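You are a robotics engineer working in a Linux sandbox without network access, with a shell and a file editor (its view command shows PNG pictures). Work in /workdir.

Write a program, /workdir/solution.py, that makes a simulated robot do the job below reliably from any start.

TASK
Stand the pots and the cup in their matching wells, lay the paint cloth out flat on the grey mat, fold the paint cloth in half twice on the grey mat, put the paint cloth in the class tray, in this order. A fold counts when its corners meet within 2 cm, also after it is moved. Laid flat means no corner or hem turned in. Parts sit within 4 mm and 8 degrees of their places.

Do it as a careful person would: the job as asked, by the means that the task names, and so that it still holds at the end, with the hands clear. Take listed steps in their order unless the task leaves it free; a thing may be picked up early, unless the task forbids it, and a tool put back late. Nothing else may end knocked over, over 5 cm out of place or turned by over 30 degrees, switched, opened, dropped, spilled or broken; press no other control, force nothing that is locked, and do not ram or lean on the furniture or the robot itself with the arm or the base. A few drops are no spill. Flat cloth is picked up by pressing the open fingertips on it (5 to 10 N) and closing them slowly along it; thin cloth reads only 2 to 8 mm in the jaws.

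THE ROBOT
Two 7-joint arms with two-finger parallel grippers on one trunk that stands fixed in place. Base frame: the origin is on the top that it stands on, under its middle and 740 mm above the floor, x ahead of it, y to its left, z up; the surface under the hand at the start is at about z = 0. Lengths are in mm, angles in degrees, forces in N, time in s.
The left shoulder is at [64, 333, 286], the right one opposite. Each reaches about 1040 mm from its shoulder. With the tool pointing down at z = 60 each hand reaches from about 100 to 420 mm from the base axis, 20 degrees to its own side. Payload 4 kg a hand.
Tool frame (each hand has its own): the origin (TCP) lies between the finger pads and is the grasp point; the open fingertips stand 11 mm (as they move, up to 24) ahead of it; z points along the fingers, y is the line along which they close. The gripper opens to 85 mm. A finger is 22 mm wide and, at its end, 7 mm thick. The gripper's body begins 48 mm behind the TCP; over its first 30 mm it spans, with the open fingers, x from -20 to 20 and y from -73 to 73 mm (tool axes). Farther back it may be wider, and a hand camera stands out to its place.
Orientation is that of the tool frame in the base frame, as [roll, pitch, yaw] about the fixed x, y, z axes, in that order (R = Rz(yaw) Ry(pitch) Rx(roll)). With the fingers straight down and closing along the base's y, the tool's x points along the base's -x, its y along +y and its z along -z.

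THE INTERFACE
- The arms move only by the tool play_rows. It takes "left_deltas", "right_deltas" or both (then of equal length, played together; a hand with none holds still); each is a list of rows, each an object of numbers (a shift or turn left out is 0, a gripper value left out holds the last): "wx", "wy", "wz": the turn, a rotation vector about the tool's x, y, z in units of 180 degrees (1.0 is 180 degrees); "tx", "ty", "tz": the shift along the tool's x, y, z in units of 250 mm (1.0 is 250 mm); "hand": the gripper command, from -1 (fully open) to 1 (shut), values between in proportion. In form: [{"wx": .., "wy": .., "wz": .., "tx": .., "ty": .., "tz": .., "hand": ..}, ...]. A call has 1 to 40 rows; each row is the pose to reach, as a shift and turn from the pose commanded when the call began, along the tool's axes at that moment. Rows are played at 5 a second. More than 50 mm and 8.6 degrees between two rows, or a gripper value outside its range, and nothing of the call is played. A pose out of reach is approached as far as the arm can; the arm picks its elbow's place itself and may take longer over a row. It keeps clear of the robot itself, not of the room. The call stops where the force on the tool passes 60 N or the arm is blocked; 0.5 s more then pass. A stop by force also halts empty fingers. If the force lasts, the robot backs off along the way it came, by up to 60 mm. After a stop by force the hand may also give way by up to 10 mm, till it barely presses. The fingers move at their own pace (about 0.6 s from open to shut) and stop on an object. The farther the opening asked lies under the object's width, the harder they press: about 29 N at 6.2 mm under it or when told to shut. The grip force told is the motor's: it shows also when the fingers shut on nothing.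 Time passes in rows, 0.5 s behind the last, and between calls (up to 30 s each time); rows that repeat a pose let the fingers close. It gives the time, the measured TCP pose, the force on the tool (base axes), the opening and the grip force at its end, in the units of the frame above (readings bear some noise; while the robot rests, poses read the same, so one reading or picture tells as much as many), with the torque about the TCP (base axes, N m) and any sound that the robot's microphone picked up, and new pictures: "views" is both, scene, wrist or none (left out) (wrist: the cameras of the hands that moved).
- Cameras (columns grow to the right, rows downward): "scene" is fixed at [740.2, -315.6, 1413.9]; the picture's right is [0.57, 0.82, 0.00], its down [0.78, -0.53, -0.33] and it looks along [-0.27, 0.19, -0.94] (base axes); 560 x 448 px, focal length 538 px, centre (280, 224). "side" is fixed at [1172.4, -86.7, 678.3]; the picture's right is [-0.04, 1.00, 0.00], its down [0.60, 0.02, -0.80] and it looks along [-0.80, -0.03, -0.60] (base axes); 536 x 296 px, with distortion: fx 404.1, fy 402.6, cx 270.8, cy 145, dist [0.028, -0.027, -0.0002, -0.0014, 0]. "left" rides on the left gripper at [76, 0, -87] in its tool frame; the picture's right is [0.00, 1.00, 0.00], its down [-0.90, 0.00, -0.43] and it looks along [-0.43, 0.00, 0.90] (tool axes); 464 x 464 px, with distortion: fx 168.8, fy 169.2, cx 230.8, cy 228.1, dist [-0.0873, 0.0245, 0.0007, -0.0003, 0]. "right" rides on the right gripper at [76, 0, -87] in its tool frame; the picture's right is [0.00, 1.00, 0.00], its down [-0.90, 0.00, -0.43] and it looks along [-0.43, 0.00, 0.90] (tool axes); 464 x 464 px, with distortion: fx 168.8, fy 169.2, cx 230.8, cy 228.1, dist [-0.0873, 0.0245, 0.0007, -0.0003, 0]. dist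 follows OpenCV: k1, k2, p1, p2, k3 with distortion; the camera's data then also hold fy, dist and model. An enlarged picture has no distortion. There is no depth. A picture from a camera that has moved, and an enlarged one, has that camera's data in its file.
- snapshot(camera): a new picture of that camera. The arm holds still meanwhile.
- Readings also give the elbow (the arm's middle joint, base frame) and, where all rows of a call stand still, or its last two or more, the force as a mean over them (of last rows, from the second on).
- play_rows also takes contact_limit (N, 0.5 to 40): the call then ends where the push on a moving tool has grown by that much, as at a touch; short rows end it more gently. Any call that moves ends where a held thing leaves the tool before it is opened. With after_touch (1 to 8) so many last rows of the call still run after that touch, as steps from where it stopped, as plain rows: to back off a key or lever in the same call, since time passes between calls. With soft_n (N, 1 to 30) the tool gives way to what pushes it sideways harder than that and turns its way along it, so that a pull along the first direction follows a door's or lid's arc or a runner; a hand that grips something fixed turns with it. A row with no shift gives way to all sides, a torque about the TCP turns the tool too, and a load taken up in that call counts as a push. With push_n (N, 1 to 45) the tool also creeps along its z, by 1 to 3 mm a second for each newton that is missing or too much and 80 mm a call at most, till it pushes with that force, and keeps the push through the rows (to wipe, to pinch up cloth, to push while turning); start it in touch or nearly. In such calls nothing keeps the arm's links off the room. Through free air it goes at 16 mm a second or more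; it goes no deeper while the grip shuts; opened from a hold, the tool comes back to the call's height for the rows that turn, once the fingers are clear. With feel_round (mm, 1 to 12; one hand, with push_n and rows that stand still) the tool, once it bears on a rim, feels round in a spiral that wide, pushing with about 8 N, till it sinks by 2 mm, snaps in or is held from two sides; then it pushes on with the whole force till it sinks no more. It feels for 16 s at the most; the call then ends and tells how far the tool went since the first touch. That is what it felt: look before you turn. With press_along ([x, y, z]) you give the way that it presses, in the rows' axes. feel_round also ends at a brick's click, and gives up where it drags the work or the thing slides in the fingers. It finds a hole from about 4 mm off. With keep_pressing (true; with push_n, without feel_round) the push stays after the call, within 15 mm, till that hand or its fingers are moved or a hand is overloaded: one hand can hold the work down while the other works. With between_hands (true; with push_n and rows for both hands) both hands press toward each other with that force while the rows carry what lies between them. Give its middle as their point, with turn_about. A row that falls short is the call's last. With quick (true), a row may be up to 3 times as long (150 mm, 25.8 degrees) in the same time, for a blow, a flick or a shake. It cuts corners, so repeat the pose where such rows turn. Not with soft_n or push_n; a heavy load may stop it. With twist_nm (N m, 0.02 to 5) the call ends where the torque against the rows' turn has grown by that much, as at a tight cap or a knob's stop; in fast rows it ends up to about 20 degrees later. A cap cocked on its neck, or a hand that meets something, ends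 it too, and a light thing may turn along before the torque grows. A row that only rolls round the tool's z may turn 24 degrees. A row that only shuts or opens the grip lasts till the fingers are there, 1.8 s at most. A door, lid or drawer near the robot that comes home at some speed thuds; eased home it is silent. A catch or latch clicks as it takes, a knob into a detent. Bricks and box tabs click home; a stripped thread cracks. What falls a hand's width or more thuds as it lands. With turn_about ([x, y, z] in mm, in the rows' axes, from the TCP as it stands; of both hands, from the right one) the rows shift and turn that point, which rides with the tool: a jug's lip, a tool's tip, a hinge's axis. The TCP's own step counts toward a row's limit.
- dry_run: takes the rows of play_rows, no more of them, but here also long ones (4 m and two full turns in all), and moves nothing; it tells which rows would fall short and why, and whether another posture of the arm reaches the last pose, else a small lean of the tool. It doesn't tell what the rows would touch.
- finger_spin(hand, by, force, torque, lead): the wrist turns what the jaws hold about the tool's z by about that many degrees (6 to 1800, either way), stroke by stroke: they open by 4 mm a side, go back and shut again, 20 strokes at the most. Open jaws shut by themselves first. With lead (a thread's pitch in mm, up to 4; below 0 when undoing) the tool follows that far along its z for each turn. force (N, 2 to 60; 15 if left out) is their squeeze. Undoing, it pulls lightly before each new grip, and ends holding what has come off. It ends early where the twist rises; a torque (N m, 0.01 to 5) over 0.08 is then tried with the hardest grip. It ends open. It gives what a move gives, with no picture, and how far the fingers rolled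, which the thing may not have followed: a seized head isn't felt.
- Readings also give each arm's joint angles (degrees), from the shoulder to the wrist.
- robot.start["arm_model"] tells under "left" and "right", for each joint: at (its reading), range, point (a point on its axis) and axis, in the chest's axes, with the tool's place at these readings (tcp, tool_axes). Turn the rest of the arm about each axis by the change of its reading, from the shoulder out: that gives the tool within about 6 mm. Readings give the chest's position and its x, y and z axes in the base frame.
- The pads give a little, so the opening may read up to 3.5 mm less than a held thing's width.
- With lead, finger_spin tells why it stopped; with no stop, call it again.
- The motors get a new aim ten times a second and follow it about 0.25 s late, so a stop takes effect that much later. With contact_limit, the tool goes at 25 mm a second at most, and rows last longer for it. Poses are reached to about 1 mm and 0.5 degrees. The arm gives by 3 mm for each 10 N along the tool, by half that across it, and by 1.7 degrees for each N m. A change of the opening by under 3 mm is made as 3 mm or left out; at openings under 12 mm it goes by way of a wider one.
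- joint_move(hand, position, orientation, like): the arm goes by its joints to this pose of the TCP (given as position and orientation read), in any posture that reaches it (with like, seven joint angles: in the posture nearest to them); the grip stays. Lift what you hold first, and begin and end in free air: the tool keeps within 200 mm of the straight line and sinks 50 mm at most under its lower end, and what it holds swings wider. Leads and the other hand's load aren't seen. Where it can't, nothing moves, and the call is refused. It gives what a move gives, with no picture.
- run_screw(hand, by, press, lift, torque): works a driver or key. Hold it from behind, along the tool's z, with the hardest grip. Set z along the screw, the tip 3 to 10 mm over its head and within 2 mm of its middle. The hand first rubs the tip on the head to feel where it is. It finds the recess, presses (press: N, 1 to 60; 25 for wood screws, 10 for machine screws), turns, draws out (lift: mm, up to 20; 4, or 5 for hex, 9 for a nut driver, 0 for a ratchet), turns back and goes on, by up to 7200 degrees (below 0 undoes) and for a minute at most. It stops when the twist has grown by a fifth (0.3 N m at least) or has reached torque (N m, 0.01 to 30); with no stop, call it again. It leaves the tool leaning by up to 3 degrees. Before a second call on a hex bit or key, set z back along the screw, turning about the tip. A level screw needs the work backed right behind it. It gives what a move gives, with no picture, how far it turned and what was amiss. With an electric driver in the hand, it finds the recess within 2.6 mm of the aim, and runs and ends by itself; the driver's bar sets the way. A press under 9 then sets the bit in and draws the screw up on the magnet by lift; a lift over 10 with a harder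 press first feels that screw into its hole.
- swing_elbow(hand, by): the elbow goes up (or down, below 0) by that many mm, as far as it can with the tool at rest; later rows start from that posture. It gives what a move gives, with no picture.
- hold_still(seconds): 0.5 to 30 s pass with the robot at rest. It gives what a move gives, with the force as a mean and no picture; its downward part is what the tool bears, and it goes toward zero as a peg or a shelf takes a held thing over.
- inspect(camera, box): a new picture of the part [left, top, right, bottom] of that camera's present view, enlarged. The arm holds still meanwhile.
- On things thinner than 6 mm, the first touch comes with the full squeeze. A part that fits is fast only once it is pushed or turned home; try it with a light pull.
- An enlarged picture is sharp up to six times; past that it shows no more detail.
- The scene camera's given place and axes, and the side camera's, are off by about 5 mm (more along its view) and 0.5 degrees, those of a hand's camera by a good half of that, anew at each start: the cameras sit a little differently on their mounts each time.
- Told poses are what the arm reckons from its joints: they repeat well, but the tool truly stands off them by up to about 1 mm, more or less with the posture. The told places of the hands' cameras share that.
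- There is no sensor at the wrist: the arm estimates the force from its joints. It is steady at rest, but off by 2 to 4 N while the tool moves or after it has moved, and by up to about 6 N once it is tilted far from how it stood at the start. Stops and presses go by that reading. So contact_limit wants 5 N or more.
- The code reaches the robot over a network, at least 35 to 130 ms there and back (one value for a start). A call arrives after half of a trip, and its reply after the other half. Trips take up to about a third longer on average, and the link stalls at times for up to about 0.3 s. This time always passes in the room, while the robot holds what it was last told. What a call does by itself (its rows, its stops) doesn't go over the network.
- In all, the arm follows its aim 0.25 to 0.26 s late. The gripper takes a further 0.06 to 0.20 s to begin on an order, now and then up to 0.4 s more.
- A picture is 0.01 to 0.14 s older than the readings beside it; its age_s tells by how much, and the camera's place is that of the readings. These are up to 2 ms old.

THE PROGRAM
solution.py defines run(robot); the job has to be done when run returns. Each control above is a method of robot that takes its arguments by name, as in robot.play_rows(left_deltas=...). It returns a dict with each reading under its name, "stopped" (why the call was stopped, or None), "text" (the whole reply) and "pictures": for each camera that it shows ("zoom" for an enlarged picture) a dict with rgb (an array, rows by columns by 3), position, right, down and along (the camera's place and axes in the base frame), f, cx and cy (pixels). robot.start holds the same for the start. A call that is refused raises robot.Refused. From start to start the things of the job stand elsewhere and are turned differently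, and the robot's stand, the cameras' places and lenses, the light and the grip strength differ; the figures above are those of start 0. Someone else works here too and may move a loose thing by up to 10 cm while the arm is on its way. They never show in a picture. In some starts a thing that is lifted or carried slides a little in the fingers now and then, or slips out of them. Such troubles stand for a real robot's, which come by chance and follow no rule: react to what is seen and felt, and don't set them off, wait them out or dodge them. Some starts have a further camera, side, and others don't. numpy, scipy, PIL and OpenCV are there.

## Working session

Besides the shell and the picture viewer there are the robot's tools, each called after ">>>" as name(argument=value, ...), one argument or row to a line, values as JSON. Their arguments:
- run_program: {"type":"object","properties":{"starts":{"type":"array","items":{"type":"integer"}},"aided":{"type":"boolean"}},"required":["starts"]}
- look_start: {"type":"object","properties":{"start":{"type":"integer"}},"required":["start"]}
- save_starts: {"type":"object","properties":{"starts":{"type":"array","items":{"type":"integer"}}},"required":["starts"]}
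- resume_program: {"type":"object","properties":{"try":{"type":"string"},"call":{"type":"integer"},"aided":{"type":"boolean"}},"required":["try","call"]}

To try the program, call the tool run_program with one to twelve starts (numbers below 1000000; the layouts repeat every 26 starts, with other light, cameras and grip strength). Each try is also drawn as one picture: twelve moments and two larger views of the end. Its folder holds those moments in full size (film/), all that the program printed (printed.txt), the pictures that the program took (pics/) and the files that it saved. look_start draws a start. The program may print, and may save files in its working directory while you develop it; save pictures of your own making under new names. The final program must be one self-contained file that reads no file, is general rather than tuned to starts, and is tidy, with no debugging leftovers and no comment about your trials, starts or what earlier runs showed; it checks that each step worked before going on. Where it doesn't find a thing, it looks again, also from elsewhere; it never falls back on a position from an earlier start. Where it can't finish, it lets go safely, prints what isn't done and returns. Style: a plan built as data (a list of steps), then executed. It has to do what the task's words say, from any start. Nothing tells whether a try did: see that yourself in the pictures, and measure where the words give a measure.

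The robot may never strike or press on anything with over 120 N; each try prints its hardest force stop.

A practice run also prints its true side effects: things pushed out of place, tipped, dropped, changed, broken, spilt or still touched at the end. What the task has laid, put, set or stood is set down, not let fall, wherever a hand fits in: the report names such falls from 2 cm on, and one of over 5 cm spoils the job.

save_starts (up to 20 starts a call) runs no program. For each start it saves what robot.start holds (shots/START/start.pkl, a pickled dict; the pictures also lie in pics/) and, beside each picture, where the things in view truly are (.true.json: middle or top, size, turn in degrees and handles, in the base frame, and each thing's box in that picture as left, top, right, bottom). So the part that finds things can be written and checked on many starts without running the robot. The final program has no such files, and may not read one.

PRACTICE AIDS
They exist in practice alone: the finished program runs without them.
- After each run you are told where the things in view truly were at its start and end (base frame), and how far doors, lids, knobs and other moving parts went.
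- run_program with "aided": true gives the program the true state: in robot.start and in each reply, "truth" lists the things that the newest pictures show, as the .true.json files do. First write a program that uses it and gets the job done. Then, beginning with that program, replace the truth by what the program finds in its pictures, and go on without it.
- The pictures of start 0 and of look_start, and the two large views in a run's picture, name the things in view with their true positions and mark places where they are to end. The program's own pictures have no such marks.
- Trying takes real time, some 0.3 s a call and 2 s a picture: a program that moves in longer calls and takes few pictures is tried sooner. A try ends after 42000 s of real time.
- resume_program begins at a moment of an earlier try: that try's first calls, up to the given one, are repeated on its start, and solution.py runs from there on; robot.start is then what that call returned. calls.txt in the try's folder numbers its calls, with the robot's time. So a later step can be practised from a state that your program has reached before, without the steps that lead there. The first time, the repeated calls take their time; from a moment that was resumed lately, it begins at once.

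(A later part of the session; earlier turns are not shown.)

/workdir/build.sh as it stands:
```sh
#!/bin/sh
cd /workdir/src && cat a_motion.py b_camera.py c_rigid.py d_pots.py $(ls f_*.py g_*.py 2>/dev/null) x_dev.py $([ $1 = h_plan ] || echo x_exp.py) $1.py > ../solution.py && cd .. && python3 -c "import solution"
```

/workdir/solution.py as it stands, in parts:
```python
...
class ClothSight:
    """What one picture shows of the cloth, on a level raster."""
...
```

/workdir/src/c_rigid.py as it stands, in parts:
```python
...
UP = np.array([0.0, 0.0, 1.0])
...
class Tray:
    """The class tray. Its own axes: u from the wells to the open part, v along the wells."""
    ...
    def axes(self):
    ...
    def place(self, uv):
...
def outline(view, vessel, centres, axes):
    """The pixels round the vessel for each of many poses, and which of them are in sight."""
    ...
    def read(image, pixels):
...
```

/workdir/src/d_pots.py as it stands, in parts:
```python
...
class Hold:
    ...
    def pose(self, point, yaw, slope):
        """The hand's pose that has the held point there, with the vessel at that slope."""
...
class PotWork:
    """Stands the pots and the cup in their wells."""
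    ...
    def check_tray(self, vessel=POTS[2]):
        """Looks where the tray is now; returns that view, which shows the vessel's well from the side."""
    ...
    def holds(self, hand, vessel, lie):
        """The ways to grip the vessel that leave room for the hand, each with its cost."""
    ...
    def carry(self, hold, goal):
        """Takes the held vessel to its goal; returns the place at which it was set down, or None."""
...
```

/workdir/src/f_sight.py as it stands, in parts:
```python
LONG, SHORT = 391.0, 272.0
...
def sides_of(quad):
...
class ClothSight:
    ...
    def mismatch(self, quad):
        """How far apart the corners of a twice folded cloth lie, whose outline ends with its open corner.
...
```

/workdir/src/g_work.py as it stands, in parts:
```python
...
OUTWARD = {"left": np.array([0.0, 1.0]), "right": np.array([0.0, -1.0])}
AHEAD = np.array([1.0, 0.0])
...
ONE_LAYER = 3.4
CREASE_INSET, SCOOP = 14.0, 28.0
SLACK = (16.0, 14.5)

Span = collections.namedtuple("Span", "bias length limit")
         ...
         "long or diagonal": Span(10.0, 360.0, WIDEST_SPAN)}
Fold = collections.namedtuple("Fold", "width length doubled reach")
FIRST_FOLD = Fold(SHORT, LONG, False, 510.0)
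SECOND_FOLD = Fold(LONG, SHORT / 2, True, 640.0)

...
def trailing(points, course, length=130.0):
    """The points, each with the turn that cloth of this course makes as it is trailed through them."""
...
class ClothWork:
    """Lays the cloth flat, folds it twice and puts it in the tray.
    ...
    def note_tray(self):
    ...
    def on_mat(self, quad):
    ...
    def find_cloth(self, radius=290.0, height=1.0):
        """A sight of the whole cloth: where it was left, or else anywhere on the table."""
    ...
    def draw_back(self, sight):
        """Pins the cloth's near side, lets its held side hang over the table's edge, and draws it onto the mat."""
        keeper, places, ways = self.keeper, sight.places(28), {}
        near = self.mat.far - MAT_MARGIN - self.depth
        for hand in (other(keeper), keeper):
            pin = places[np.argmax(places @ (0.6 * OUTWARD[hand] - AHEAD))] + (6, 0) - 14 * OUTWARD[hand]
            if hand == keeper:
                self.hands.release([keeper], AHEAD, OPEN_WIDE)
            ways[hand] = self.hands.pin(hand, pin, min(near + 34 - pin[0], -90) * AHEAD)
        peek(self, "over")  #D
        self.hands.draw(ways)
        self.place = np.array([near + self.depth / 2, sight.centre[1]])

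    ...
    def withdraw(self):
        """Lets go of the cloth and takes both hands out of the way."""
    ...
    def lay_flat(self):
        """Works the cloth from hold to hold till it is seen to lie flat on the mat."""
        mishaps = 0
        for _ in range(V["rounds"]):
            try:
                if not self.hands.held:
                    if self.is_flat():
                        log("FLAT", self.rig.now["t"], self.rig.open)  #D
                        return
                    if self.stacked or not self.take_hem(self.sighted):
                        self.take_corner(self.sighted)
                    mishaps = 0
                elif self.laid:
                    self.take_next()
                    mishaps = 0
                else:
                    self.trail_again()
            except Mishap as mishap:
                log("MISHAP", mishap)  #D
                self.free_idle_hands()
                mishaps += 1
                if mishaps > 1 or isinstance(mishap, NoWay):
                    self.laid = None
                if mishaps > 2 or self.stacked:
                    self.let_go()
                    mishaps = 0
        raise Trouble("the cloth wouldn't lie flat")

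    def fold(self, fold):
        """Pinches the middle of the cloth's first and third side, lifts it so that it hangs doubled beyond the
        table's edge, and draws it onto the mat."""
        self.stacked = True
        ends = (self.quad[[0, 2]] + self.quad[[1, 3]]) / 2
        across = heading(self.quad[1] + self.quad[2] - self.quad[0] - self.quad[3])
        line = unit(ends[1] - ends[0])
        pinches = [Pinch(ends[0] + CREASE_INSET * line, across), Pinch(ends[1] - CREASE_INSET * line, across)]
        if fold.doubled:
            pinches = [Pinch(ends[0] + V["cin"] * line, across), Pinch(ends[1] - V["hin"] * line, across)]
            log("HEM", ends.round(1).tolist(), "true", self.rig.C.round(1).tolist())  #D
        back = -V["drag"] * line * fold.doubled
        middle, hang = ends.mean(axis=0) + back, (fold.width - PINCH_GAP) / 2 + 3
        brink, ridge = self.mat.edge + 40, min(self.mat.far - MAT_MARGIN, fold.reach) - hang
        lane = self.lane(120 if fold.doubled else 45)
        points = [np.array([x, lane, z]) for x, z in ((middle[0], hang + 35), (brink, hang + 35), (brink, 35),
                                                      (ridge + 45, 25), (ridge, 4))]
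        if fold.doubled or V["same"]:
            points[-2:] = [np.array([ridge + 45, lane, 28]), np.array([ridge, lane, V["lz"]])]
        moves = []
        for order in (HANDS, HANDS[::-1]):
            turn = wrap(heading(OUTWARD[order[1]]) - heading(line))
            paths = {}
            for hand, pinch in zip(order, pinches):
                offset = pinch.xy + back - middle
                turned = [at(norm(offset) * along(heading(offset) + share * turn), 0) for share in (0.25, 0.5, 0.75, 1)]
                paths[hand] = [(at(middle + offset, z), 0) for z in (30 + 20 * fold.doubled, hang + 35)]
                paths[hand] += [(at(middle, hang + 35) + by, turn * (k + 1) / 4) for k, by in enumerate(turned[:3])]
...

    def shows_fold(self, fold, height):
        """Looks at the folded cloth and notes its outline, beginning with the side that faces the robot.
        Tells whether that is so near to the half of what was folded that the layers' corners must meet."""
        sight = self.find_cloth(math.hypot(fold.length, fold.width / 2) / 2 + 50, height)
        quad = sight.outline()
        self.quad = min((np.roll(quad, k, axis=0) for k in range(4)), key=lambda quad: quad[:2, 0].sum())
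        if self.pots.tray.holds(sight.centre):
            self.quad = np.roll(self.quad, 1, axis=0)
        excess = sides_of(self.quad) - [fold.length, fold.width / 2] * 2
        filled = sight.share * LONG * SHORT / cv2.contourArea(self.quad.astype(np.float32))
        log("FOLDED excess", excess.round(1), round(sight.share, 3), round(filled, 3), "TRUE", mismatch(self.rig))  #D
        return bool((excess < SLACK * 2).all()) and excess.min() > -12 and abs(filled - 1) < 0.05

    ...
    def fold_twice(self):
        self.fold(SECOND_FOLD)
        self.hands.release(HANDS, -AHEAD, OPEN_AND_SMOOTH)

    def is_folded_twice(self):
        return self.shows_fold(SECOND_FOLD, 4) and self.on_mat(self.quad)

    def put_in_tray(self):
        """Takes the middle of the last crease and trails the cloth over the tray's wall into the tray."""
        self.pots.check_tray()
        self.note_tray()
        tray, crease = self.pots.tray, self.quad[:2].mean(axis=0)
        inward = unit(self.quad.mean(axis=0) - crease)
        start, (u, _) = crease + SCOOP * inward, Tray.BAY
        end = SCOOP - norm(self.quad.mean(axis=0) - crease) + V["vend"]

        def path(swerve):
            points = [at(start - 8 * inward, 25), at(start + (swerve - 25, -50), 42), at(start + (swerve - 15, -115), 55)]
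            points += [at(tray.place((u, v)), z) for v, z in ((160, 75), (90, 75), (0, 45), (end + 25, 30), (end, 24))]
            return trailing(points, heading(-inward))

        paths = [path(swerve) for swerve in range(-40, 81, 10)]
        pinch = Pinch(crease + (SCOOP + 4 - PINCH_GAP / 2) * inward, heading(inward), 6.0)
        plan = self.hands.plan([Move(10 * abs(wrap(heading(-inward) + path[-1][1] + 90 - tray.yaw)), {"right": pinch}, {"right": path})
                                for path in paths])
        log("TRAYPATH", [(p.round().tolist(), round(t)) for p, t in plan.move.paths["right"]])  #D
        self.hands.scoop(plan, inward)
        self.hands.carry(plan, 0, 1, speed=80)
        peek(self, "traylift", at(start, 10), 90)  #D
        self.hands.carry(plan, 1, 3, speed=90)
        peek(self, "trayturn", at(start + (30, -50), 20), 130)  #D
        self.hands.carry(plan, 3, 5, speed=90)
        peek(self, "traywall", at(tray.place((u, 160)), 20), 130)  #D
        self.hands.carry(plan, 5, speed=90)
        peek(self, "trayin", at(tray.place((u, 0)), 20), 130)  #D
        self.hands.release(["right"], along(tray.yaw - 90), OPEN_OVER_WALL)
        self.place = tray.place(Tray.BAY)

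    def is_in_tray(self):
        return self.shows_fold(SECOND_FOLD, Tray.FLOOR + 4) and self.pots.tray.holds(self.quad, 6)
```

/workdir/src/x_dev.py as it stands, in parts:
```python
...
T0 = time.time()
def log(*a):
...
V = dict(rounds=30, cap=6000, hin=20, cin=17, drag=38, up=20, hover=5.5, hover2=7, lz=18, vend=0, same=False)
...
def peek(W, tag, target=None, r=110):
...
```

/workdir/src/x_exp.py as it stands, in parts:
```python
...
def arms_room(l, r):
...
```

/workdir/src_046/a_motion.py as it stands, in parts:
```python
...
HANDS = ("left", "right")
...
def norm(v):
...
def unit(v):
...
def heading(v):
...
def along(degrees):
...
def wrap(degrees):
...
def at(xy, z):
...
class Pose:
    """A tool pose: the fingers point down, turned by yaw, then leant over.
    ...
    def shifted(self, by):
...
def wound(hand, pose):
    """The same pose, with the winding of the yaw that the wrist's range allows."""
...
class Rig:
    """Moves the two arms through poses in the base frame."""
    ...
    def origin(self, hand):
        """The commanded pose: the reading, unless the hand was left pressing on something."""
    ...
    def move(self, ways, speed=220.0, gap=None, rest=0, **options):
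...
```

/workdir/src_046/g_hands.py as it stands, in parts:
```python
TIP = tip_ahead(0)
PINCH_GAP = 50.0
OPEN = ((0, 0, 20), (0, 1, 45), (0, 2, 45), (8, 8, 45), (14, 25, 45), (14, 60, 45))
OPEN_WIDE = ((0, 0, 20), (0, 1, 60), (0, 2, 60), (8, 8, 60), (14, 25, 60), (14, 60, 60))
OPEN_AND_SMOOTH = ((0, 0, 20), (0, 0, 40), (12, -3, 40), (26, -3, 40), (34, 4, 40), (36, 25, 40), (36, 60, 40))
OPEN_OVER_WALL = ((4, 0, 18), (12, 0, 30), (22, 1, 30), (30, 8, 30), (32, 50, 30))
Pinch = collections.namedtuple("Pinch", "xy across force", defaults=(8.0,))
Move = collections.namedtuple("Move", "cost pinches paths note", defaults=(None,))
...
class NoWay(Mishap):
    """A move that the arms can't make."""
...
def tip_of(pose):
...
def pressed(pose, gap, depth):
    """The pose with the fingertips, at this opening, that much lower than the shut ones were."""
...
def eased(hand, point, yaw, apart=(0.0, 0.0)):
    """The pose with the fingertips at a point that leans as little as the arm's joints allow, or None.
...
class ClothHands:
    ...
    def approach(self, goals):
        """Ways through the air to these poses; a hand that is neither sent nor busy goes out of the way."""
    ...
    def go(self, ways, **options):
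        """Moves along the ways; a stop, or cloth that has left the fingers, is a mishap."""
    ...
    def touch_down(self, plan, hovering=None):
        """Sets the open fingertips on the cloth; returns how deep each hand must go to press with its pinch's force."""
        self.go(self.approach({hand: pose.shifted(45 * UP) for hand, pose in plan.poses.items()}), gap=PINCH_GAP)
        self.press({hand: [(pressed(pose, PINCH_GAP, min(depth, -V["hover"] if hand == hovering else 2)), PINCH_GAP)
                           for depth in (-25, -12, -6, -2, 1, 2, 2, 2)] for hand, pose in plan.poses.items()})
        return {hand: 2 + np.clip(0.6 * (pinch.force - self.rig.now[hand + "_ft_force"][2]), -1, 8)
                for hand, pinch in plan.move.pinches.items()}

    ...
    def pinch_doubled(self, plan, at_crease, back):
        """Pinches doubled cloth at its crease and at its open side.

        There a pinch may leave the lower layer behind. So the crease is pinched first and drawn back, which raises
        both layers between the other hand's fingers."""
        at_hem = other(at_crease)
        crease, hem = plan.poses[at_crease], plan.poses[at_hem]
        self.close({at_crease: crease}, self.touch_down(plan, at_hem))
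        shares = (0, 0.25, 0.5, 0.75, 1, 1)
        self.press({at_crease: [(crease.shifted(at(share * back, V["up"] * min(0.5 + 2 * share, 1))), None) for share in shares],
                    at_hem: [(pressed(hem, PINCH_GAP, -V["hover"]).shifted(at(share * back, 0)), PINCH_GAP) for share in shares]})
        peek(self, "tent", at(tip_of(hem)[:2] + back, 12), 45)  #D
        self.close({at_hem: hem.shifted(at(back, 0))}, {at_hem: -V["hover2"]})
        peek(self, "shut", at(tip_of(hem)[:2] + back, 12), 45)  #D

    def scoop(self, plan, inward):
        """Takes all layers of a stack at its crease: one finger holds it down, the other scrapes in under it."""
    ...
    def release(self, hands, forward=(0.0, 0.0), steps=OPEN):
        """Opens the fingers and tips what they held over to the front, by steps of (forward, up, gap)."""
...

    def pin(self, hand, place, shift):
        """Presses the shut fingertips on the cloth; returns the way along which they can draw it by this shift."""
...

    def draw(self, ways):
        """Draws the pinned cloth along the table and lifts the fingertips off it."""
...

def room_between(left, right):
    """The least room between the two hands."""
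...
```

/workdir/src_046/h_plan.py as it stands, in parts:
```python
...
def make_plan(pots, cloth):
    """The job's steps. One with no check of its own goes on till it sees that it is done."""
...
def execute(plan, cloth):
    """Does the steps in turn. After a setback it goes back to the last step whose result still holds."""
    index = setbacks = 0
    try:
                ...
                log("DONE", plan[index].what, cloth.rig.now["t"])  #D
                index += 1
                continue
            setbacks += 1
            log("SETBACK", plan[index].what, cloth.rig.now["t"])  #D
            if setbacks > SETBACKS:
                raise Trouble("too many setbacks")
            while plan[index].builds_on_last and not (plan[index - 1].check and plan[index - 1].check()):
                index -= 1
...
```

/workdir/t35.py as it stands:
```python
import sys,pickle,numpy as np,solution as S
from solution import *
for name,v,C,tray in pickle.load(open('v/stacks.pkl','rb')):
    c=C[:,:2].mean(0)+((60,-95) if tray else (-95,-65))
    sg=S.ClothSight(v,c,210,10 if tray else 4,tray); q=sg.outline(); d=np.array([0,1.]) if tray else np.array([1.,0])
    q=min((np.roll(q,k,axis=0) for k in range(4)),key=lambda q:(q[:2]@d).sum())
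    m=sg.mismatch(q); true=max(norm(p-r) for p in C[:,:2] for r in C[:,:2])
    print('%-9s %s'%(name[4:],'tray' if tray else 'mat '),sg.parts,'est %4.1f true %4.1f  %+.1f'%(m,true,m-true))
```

```bash
cd /workdir && cp -r src src_047 && python3 - <<'E'
import re
s=open('src/g_hands.py').read()
def rep(a,b,n=1):
    global s
    assert s.count(a)>=1,a
    s=s.replace(a,b) if n==0 else s.replace(a,b,n)
rep('PINCH_GAP = 50.0\n','PINCH_GAP = 50.0\nLAYER = 1.2\nHOVER = 6.0\n')
rep('-V["hover"] if hand == hovering','-HOVER if hand == hovering')
rep('V["up"] * min','20 * min')
rep('pressed(hem, PINCH_GAP, -V["hover"])','pressed(hem, PINCH_GAP, -HOVER)')
rep('{at_hem: -V["hover2"]}','{at_hem: -HOVER - 2}')
a=s.index('    def pin(self'); b=s.index('def room_between')
s=s[:a]+'''    def pin(self, hand, place, shift=np.zeros(2), layers=1, lean=np.zeros(2)):
        """Presses the shut fingertips on the cloth; returns the way along which they can draw it by this shift."""
        for turn in (0, 40, -40, 90, -90):
            yaw = wound(hand, Pose(at(place, TIP), self.rig.pose(hand).yaw + turn)).yaw
            way = [eased(hand, at(place + share * shift, layers * LAYER - 3), yaw, lean) for share in (0, 0.5, 1)]
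            if None not in way:
                way = [pose.shifted(np.abs(pose.axes[2, :2]) @ (11, 7) * UP) for pose in way]
                self.go(self.approach({hand: way[0].shifted(12 * UP)}), gap=0)
                self.go({hand: way[0]}, speed=25, pressing=True)
                self.pinning.add(hand)
                return way[1:]
        raise NoWay("the hands found no way to pin the cloth")

    def unpin(self):
        """Lifts the fingertips that pin the cloth."""
        ways = {hand: [self.rig.origin(hand).shifted(up * UP) for up in (10, 50)] for hand in self.pinning}
        self.pinning.clear()
        self.go(ways)


'''+s[b:]
open('src/g_hands.py','w').write(s)

s=open('src/g_work.py').read()
rep('''CREASE_INSET, SCOOP = 14.0, 28.0
SLACK = (16.0, 14.5)
''','''EDGE_INSET, SCOOP = 14.0, 28.0
MEETING = 19.5
''')
rep('''        self.hands.draw(ways)
''','''        self.hands.go(ways, speed=70, rest=1, pressing=True)
        self.hands.unpin()
''')
rep('''        pinches = [Pinch(ends[0] + CREASE_INSET * line, across), Pinch(ends[1] - CREASE_INSET * line, across)]
        if fold.doubled:
            pinches = [Pinch(ends[0] + V["cin"] * line, across), Pinch(ends[1] - V["hin"] * line, across)]
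            log("HEM", ends.round(1).tolist(), "true", self.rig.C.round(1).tolist())  #D
        back = -V["drag"] * line * fold.doubled
''','''        pinches = [Pinch(ends[0] + fold.insets[0] * line, across), Pinch(ends[1] - fold.insets[1] * line, across)]
        if fold.doubled: log("HEM", ends.round(1).tolist(), "true", self.rig.C.round(1).tolist())  #D
        back = -40 * line * fold.doubled
''')
rep('EDGE_INSET, SCOOP = 14.0, 28.0\nMEETING = 19.5','SCOOP = 28.0\nMEETING = 19.5')
rep('"width length doubled reach")','"width length doubled insets reach")')
rep('Fold(SHORT, LONG, False, 510.0)','Fold(SHORT, LONG, False, (14.0, 14.0), 510.0)')
rep('Fold(LONG, SHORT / 2, True, 640.0)','Fold(LONG, SHORT / 2, True, (15.0, 20.0), 640.0)')
rep('''(ridge + 45, 25), (ridge, 4))]
        if fold.doubled or V["same"]:
            points[-2:] = [np.array([ridge + 45, lane, 28]), np.array([ridge, lane, V["lz"]])]
''','''(ridge + 45, 28), (ridge, 18))]
''')
a=s.index('    def shows_fold(')
s=s[:a].rstrip('\n')+'''
        self.hands.release(HANDS, -AHEAD, OPEN_AND_SMOOTH)

    def shows_fold(self, fold, height, inward=AHEAD):
        """Looks at the folded cloth and notes its outline, beginning with the crease, from which the cloth runs inward.
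        Tells whether it is the half of what was folded, with the layers' corners meeting."""
        sight = self.find_cloth(math.hypot(fold.length, fold.width / 2) / 2 + 50, height)
        self.quad = min((np.roll(sight.outline(), k, axis=0) for k in range(4)), key=lambda quad: (quad[:2] @ inward).sum())
        excess = sides_of(self.quad) - [fold.length, fold.width / 2] * 2
        filled = sight.share * LONG * SHORT / cv2.contourArea(self.quad.astype(np.float32))
        log("FOLDED excess", excess.round(1), round(sight.share, 3), round(filled, 3), "TRUE", mismatch(self.rig))  #D
        if excess.max() > (MEETING if fold.doubled else 15) or excess.min() < -12 or abs(filled - 1) > 0.05:
            return False
        if fold.doubled: log("EST", round(sight.mismatch(self.quad), 1), getattr(sight, "parts", None))  #D
        return not fold.doubled or sight.mismatch(self.quad) < MEETING

    def fold_once(self):
        self.quad = np.roll(self.quad, 1, axis=0)
        self.fold(FIRST_FOLD)

    def is_folded_once(self):
        return self.shows_fold(FIRST_FOLD, 2) and self.on_mat(self.quad)

    def fold_twice(self):
        self.fold(SECOND_FOLD)

    def is_folded_twice(self):
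        return self.shows_fold(SECOND_FOLD, 4) and self.on_mat(self.quad)

    def put_in_tray(self):
        """Takes the middle of the last crease and trails the cloth over the tray's wall into the tray.

        The other hand pins the open corners meanwhile, or the grip would draw the top layer out of place."""
        self.pots.check_tray()
        self.note_tray()
        tray, crease = self.pots.tray, self.quad[:2].mean(axis=0)
        inward = unit(self.quad.mean(axis=0) - crease)
        start, (u, _) = crease + SCOOP * inward, Tray.BAY
        end = SCOOP - norm(self.quad.mean(axis=0) - crease)

        def path(swerve):
            points = [at(start - 8 * inward, 25), at(start + (swerve - 25, -50), 42), at(start + (swerve - 15, -115), 55)]
            points += [at(tray.place((u, v)), z) for v, z in ((160, 75), (90, 75), (0, 45), (end + 25, 30), (end, 24))]
            return [(at(start + inward, 25), 0.0)] + trailing(points, heading(-inward))

        paths = [path(swerve) for swerve in range(-40, 81, 10)]
        pinch = Pinch(crease + (SCOOP + 4 - PINCH_GAP / 2) * inward, heading(inward), 6.0)
        plan = self.hands.plan([Move(10 * abs(wrap(heading(-inward) + path[-1][1] + 90 - tray.yaw)),
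                                     {"right": pinch}, {"right": path}) for path in paths])
        log("TRAYPATH", [(p.round().tolist(), round(t)) for p, t in plan.move.paths["right"]][1:])  #D
        corner = self.quad[3] + 30 * (unit(self.quad[2] - self.quad[3]) - inward)
        self.hands.pin("left", corner, layers=4, lean=22 * OUTWARD["left"])
        self.hands.scoop(plan, inward)
        peek(self, "scooped", at(start, 10), 90)  #D
        self.hands.carry(plan, 0, 1, speed=80)
        peek(self, "traylift", at(start, 10), 90)  #D
        self.hands.unpin()
        self.hands.carry(plan, 1, 4, speed=90)
        peek(self, "trayturn", at(start + (30, -50), 20), 130)  #D
        self.hands.carry(plan, 4, speed=90)
        peek(self, "trayin", at(tray.place((u, 0)), 20), 130)  #D
        self.hands.release(["right"], along(tray.yaw - 90), OPEN_OVER_WALL)
        self.place = tray.place(Tray.BAY)

    def is_in_tray(self):
        tray = self.pots.tray
        return self.shows_fold(SECOND_FOLD, Tray.FLOOR + 4, tray.axes[1]) and tray.holds(self.quad, 10)
'''
rep('range(V["rounds"])','range(60)')
open('src/g_work.py','w').write(s)

s=open('src/h_plan.py').read()
rep('index = setbacks = 0','index = setbacks = retries = 0')
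rep('''                index += 1
                continue
            setbacks += 1
''','''                index, retries = index + 1, 0
                continue
            setbacks, retries = setbacks + 1, retries + 1
''')
rep('not (plan[index - 1].check and plan[index - 1].check())','not (retries < 3 and plan[index - 1].check and plan[index - 1].check())')
open('src/h_plan.py','w').write(s)
E
grep -n 'V\[' src/[a-h]_*.py; cat t26.py; cat fake.py | head -60; grep -n "^PARK\|^ROBOT_POSTS\|def hand_balls" -A8 src/d_pots.py src/c_rigid.py | head -50
```

```text
import sys, os, numpy as np
sys.path.insert(0,'/workdir'); import solution as S; from fake import Fake
os.makedirs('/tmp/rp',exist_ok=True); os.chdir('/tmp/rp'); S.log=lambda *a: None; S.peek=lambda *a: None; S.Rig.gap=lambda s,h: 3.0
for mx,my,tall in [(360,20,0),(360,220,1),(410,20,1),(410,220,0),(360,120,0),(410,120,1)]:
    f=Fake(6,S)
    for h,p in (('right',(460,-100,330)),('left',(400,540,330))): f.yaw[h]=150; f._set(h,np.array(p),S.Pose(p,150).axes)
    f.start=dict(f.st); g=S.Rig(f); g.C=np.zeros((4,3)); P=S.PotWork(g); P.tray=S.Tray((mx+85,my-482),0,[]); P.stood=set(S.VESSELS); P.tray.paints=[p.paint for p in S.POTS]; P.check_tray=lambda: None
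    W=S.ClothWork(g,P); W.note_tray(); W.mat=S.Mat(np.array([mx,my]),mx+250,mx+290); m=W.middle; far=mx+222; S.V['same']=True
    rect=lambda c,a,b: c+np.array([[-a,b],[-a,-b],[a,-b],[a,b]])/2
    try:
        W.quad=np.roll(rect(np.array([far-195,m]),391,272),1,0) if tall else rect(np.array([far-136,m]),272,391)
        W.fold_once(); W.quad=rect(W.place,136,391); W.fold_twice(); W.quad=rect(W.place,200,136); q=W.quad
        W.put_in_tray(); print(mx,my,'ok',W.hands.tip('right').round(),round(g.pose('right').yaw),f.st['t'])
        for c in (P.tray.place(P.tray.BAY),q.mean(axis=0)):
            class Sg: corners=[]; middle=c; tips=lambda s: []
            W.stacked=True; W.take_corner(Sg()); print('   mid',W.hands.held,W.hands.tip(W.keeper).round()); W.let_go()
    except S.Mishap as e: print(mx,my,'FAIL',e)
"""kinematic stand-in for the robot (no physics)"""
import numpy as np, dev, copy
from scipy.spatial.transform import Rotation as Ro
class Fake:
    class Refused(Exception): pass
    def __init__(s, i, S):
        s.S=S; s.start=dev.shot(i); s.st={k:v for k,v in s.start.items() if k not in('pictures','arm_model')}; s.st['stopped']=None; s.st['text']=''
        s.yaw={h:S.Rig(s).pose(h).yaw for h in S.HANDS}; s.worst=99
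    def _set(s,h,p,R):
        S=s.S; s.st[h+'_position']=[round(float(v),2) for v in p]; s.st[h+'_orientation']=list(Ro.from_matrix(R).as_euler('xyz',degrees=True))
        up=-R[:,2]; pose=S.Pose(p,0,S.unit(up[:2])*np.degrees(np.arccos(min(up[2],1)))); y=S.heading((pose.axes@S.FINGERS_DOWN).T@-R[:,0])
        s.yaw[h]+=S.wrap(y-s.yaw[h]); j,sp=S.posture(h,pose.but(yaw=s.yaw[h]))
        if sp<0: print('   !! out of reach',h,np.round(p),round(s.yaw[h]),pose.lean.round(),round(sp),None if j is None else np.round(j))
        if j: s.st[h+'_joint angles']=j
    def play_rows(s,**k):
        for h in s.S.HANDS:
            rows=k.get(h+'_deltas')
            if not rows: continue
            p=np.array(s.st[h+'_position']); R=Ro.from_euler('xyz',s.st[h+'_orientation'],degrees=True).as_matrix(); lp,lR=p,R
            for r in rows:
                q=p+R@np.array([r['tx'],r['ty'],r['tz']])*250; Q=R@Ro.from_rotvec(np.array([r['wx'],r['wy'],r['wz']])*np.pi).as_matrix()
                if np.linalg.norm(q-lp)>50.01 or np.degrees(Ro.from_matrix(lR.T@Q).magnitude())>8.61: print('   !! row too long',np.linalg.norm(q-lp),np.degrees(Ro.from_matrix(lR.T@Q).magnitude()))
                s._set(h,q,Q); lp,lR=q,Q
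                if 'hand' in r: s.st[h+'_finger_gap']=max((1-r['hand'])*42.5,2.0)
            n=len(rows)
        s.st['t']=round(s.st['t']+n*0.2+0.6,1)
        return dict(s.st)
    def joint_move(s,hand,position,orientation,like):
        s.yaw[hand]=s.S.wound(hand,s.S.Pose(position,orientation[2]+180)).yaw
        s._set(hand,np.array(position),Ro.from_euler('xyz',orientation,degrees=True).as_matrix()); return dict(s.st)
    def dry_run(s,**k): return {'text':'ok'}
    def inspect(s,**k): return {}
    def snapshot(s,**k): return {}
src/d_pots.py:3:PARK = {"left": Pose((400, 540, 330), 150), "right": Pose((460, -470, 330), 110)}
src/d_pots.py-4-REST = Pose((420, -250, 250), 180)
src/d_pots.py:5:ROBOT_POSTS = np.array([(0, 0, 48, 50), (52, -11, 15, 105), (52, 11, 15, 105), (25, 0, 28, 105), (-10, 0, 28, 200),
src/d_pots.py-6-                        (-50, 0, 32, 400), (-100, 0, 50, 900), (60, -330, 58, 340), (60, 330, 58, 340)], float)
src/d_pots.py-7-SURVEY_LOOKS = [[((400, -330), 90), ((290, -130), 130)],
src/d_pots.py-8-                [((520, -150), 90), ((360, -430), 60), ((230, -30), 170)],
src/d_pots.py-9-                [((560, -400), 120), ((400, 50), 120), ((300, -200), 200)]]
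src/d_pots.py-10-TILTS = (0, -4, 4, *range(-56, -7, 8), *range(8, 57, 8))
src/d_pots.py-11-
src/d_pots.py-12-
src/d_pots.py-13-def other(hand):
--
src/d_pots.py:30:def hand_balls(gap):
src/d_pots.py-31-    """Balls (x, y, z, radius in the tool frame) that cover the open hand and the wrist."""
src/d_pots.py-32-    balls = [(0, 0, -68, 21), (76, 0, -87, 25), (40, 0, -100, 25), (0, 0, -112, 38), (0, 0, -145, 46),
src/d_pots.py-33-             (0, 0, -190, 50), (60, 0, -170, 35), (0, 0, -250, 50), (0, 0, -310, 60)]
src/d_pots.py-34-    for side in (-1, 1):
src/d_pots.py-35-        balls += [(x, side * (gap / 2 + 3.5), z, 4) for x in (-8, 0, 8) for z in (20, 12)]
src/d_pots.py-36-        balls += [(0, side * (gap / 2 + 6), -2, 12), (0, side * (gap / 2 + 16), -32, 18)]
src/d_pots.py-37-        balls += [(0, side * y, -68, 21) for y in (25, 48)]
src/d_pots.py-38-    return np.array(balls, float)
```

```bash
cd /workdir && python3 - <<'E'
s=open('src/g_work.py').read()
def rep(a,b):
    global s
    assert s.count(a)==1,a
    s=s.replace(a,b)
rep('"width length doubled insets reach")','"width length doubled insets reach slack")')
rep('(14.0, 14.0), 510.0)','(14.0, 14.0), 510.0, (18.0, 11.0))')
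rep('(15.0, 20.0), 640.0)','(15.0, 20.0), 640.0, (MEETING, MEETING))')
rep('if excess.max() > (MEETING if fold.doubled else 15) or','if (excess > fold.slack * 2).any() or')
open('src/g_work.py','w').write(s)
open('src/e25.py','w').write('''STARTS = [208, 209, 210, 211, 212, 216, 217, 218, 220, 226, 229, 232]
def run(robot):
    V.update(cap=9600)
    V['cams'] = {None: ('scene',), 'shut': ('left',), 'foldlift': ('left',)}; V['skip'] = ('tent', 'trayturn', 'foldhang', 'foldlaid', 'trayin')
    rig = Rig(robot); pots = PotWork(rig); W = ClothWork(rig, pots)
    try:
        plan = make_plan(pots, W); n = [s.what for s in plan].index('lay the cloth flat on the mat')
        execute(plan, W)
        while time.time() - T0 < 7400:
            log('AGAIN', rig.now['t']); execute(plan[n:], W)
        W.withdraw()
    except Exception as e:
        import traceback; log(traceback.format_exc())
    log('END', rig.now['t'], round(time.time() - T0))
''')
s=open('t26.py').read()
s=s.replace("S.V['same']=True","""orig=W.hands.scoop
    def scoop(plan,inward):
        l=g.pose('left'); r=plan.poses['right']; print('   room',round(S.room_between(l,r)),round(S.room_between(l,r.shifted(S.at(inward*21,0)))),round(S.room_between(l,r.shifted(45*S.UP))),S.arms_room(l,r),'left',round(l.yaw),l.lean.round(),S.tip_of(l).round(),'right',round(r.yaw),r.lean.round()); orig(plan,inward)
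    W.hands.scoop=scoop""").replace("W.quad=rect(W.place,200,136); q=W.quad","q=rect(np.zeros(2),200,136); a=np.radians(float(sys.argv[1])); q=W.quad=W.place+q@np.array([[np.cos(a),np.sin(a)],[-np.sin(a),np.cos(a)]])")
s=s[:s.index("        for c in")]+s[s.index("    except"):]
open('t39.py','w').write(s)
E
cat src/h_plan.py src/e25.py > src/e25f.py; ./build.sh e25f; python3 t39.py 10; python3 t39.py -3
```

```text
   room 67 54 75 67 left 270 [-0. 22.] [547.  50.   6.] right 100 [-0.  0.]
360 20 ok [ 472. -566.   74.] 180 77.0
   room 67 54 75 67 left 270 [-0. 22.] [547. 150.   6.] right 100 [-0.  0.]
360 220 ok [ 472. -366.   74.] 180 78.4
   room 67 54 75 67 left 270 [ 0. 22.] [597.  50.   6.] right 100 [-0.  0.]
410 20 ok [ 522. -566.   74.] 180 80.6
   room 67 54 75 67 left 270 [ 0. 22.] [597. 150.   6.] right 100 [-0.  0.]
410 220 ok [ 522. -366.   74.] 180 77.2
   room 67 54 75 67 left 270 [-0. 22.] [547.  50.   6.] right 100 [-0.  0.]
360 120 ok [ 472. -466.   74.] 180 75.6
   room 67 54 75 67 left 270 [ 0. 22.] [597.  50.   6.] right 100 [-0.  0.]
410 120 ok [ 522. -466.   74.] 180 79.0
   room 54 41 62 54 left 270 [-0. 22.] [556.  34.   6.] right 87 [0. 0.]
360 20 ok [ 472. -566.   74.] 180 77.2
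   room 54 41 62 54 left 270 [-0. 22.] [556. 134.   6.] right 87 [0. 0.]
360 220 ok [ 472. -366.   74.] 180 79.4
   room 54 41 62 54 left 270 [-0. 22.] [606.  34.   6.] right 87 [0. 0.]
410 20 ok [ 522. -566.   74.] 180 80.8
   room 54 41 62 54 left 270 [ 0. 22.] [606. 134.   6.] right 87 [0. 0.]
410 220 ok [ 522. -366.   74.] 180 78.0
   room 54 41 62 54 left 270 [-0. 22.] [556.  34.   6.] right 87 [0. 0.]
360 120 ok [ 472. -466.   74.] 180 76.0
   room 54 41 62 54 left 270 [-0. 22.] [606.  34.   6.] right 87 [0. 0.]
410 120 ok [ 522. -466.   74.] 180 79.4
```

```bash
cd /workdir && sed -i 's/^STARTS = .*/STARTS = [208, 211, 212, 214, 217, 219, 220, 222, 224, 227, 229, 230]/' src/e25.py && cat src/h_plan.py src/e25.py > src/e25f.py; ./build.sh e25f; sed -i 's/W.fold_twice(); /W.fold_twice(); W.withdraw(); /' t39.py; python3 t39.py -3 | head -4; python3 -m pyflakes solution.py 2>/dev/null | head
```

```text
   room 56 37 59 56 left 150 [-0. 22.] [556.  34.   6.] right 87 [0. 0.]
360 20 ok [ 472. -566.   74.] 180 81.6
   room 56 37 59 56 left 150 [-0. 22.] [556. 134.   6.] right 87 [0. 0.]
360 220 ok [ 472. -366.   74.] 180 83.2
```

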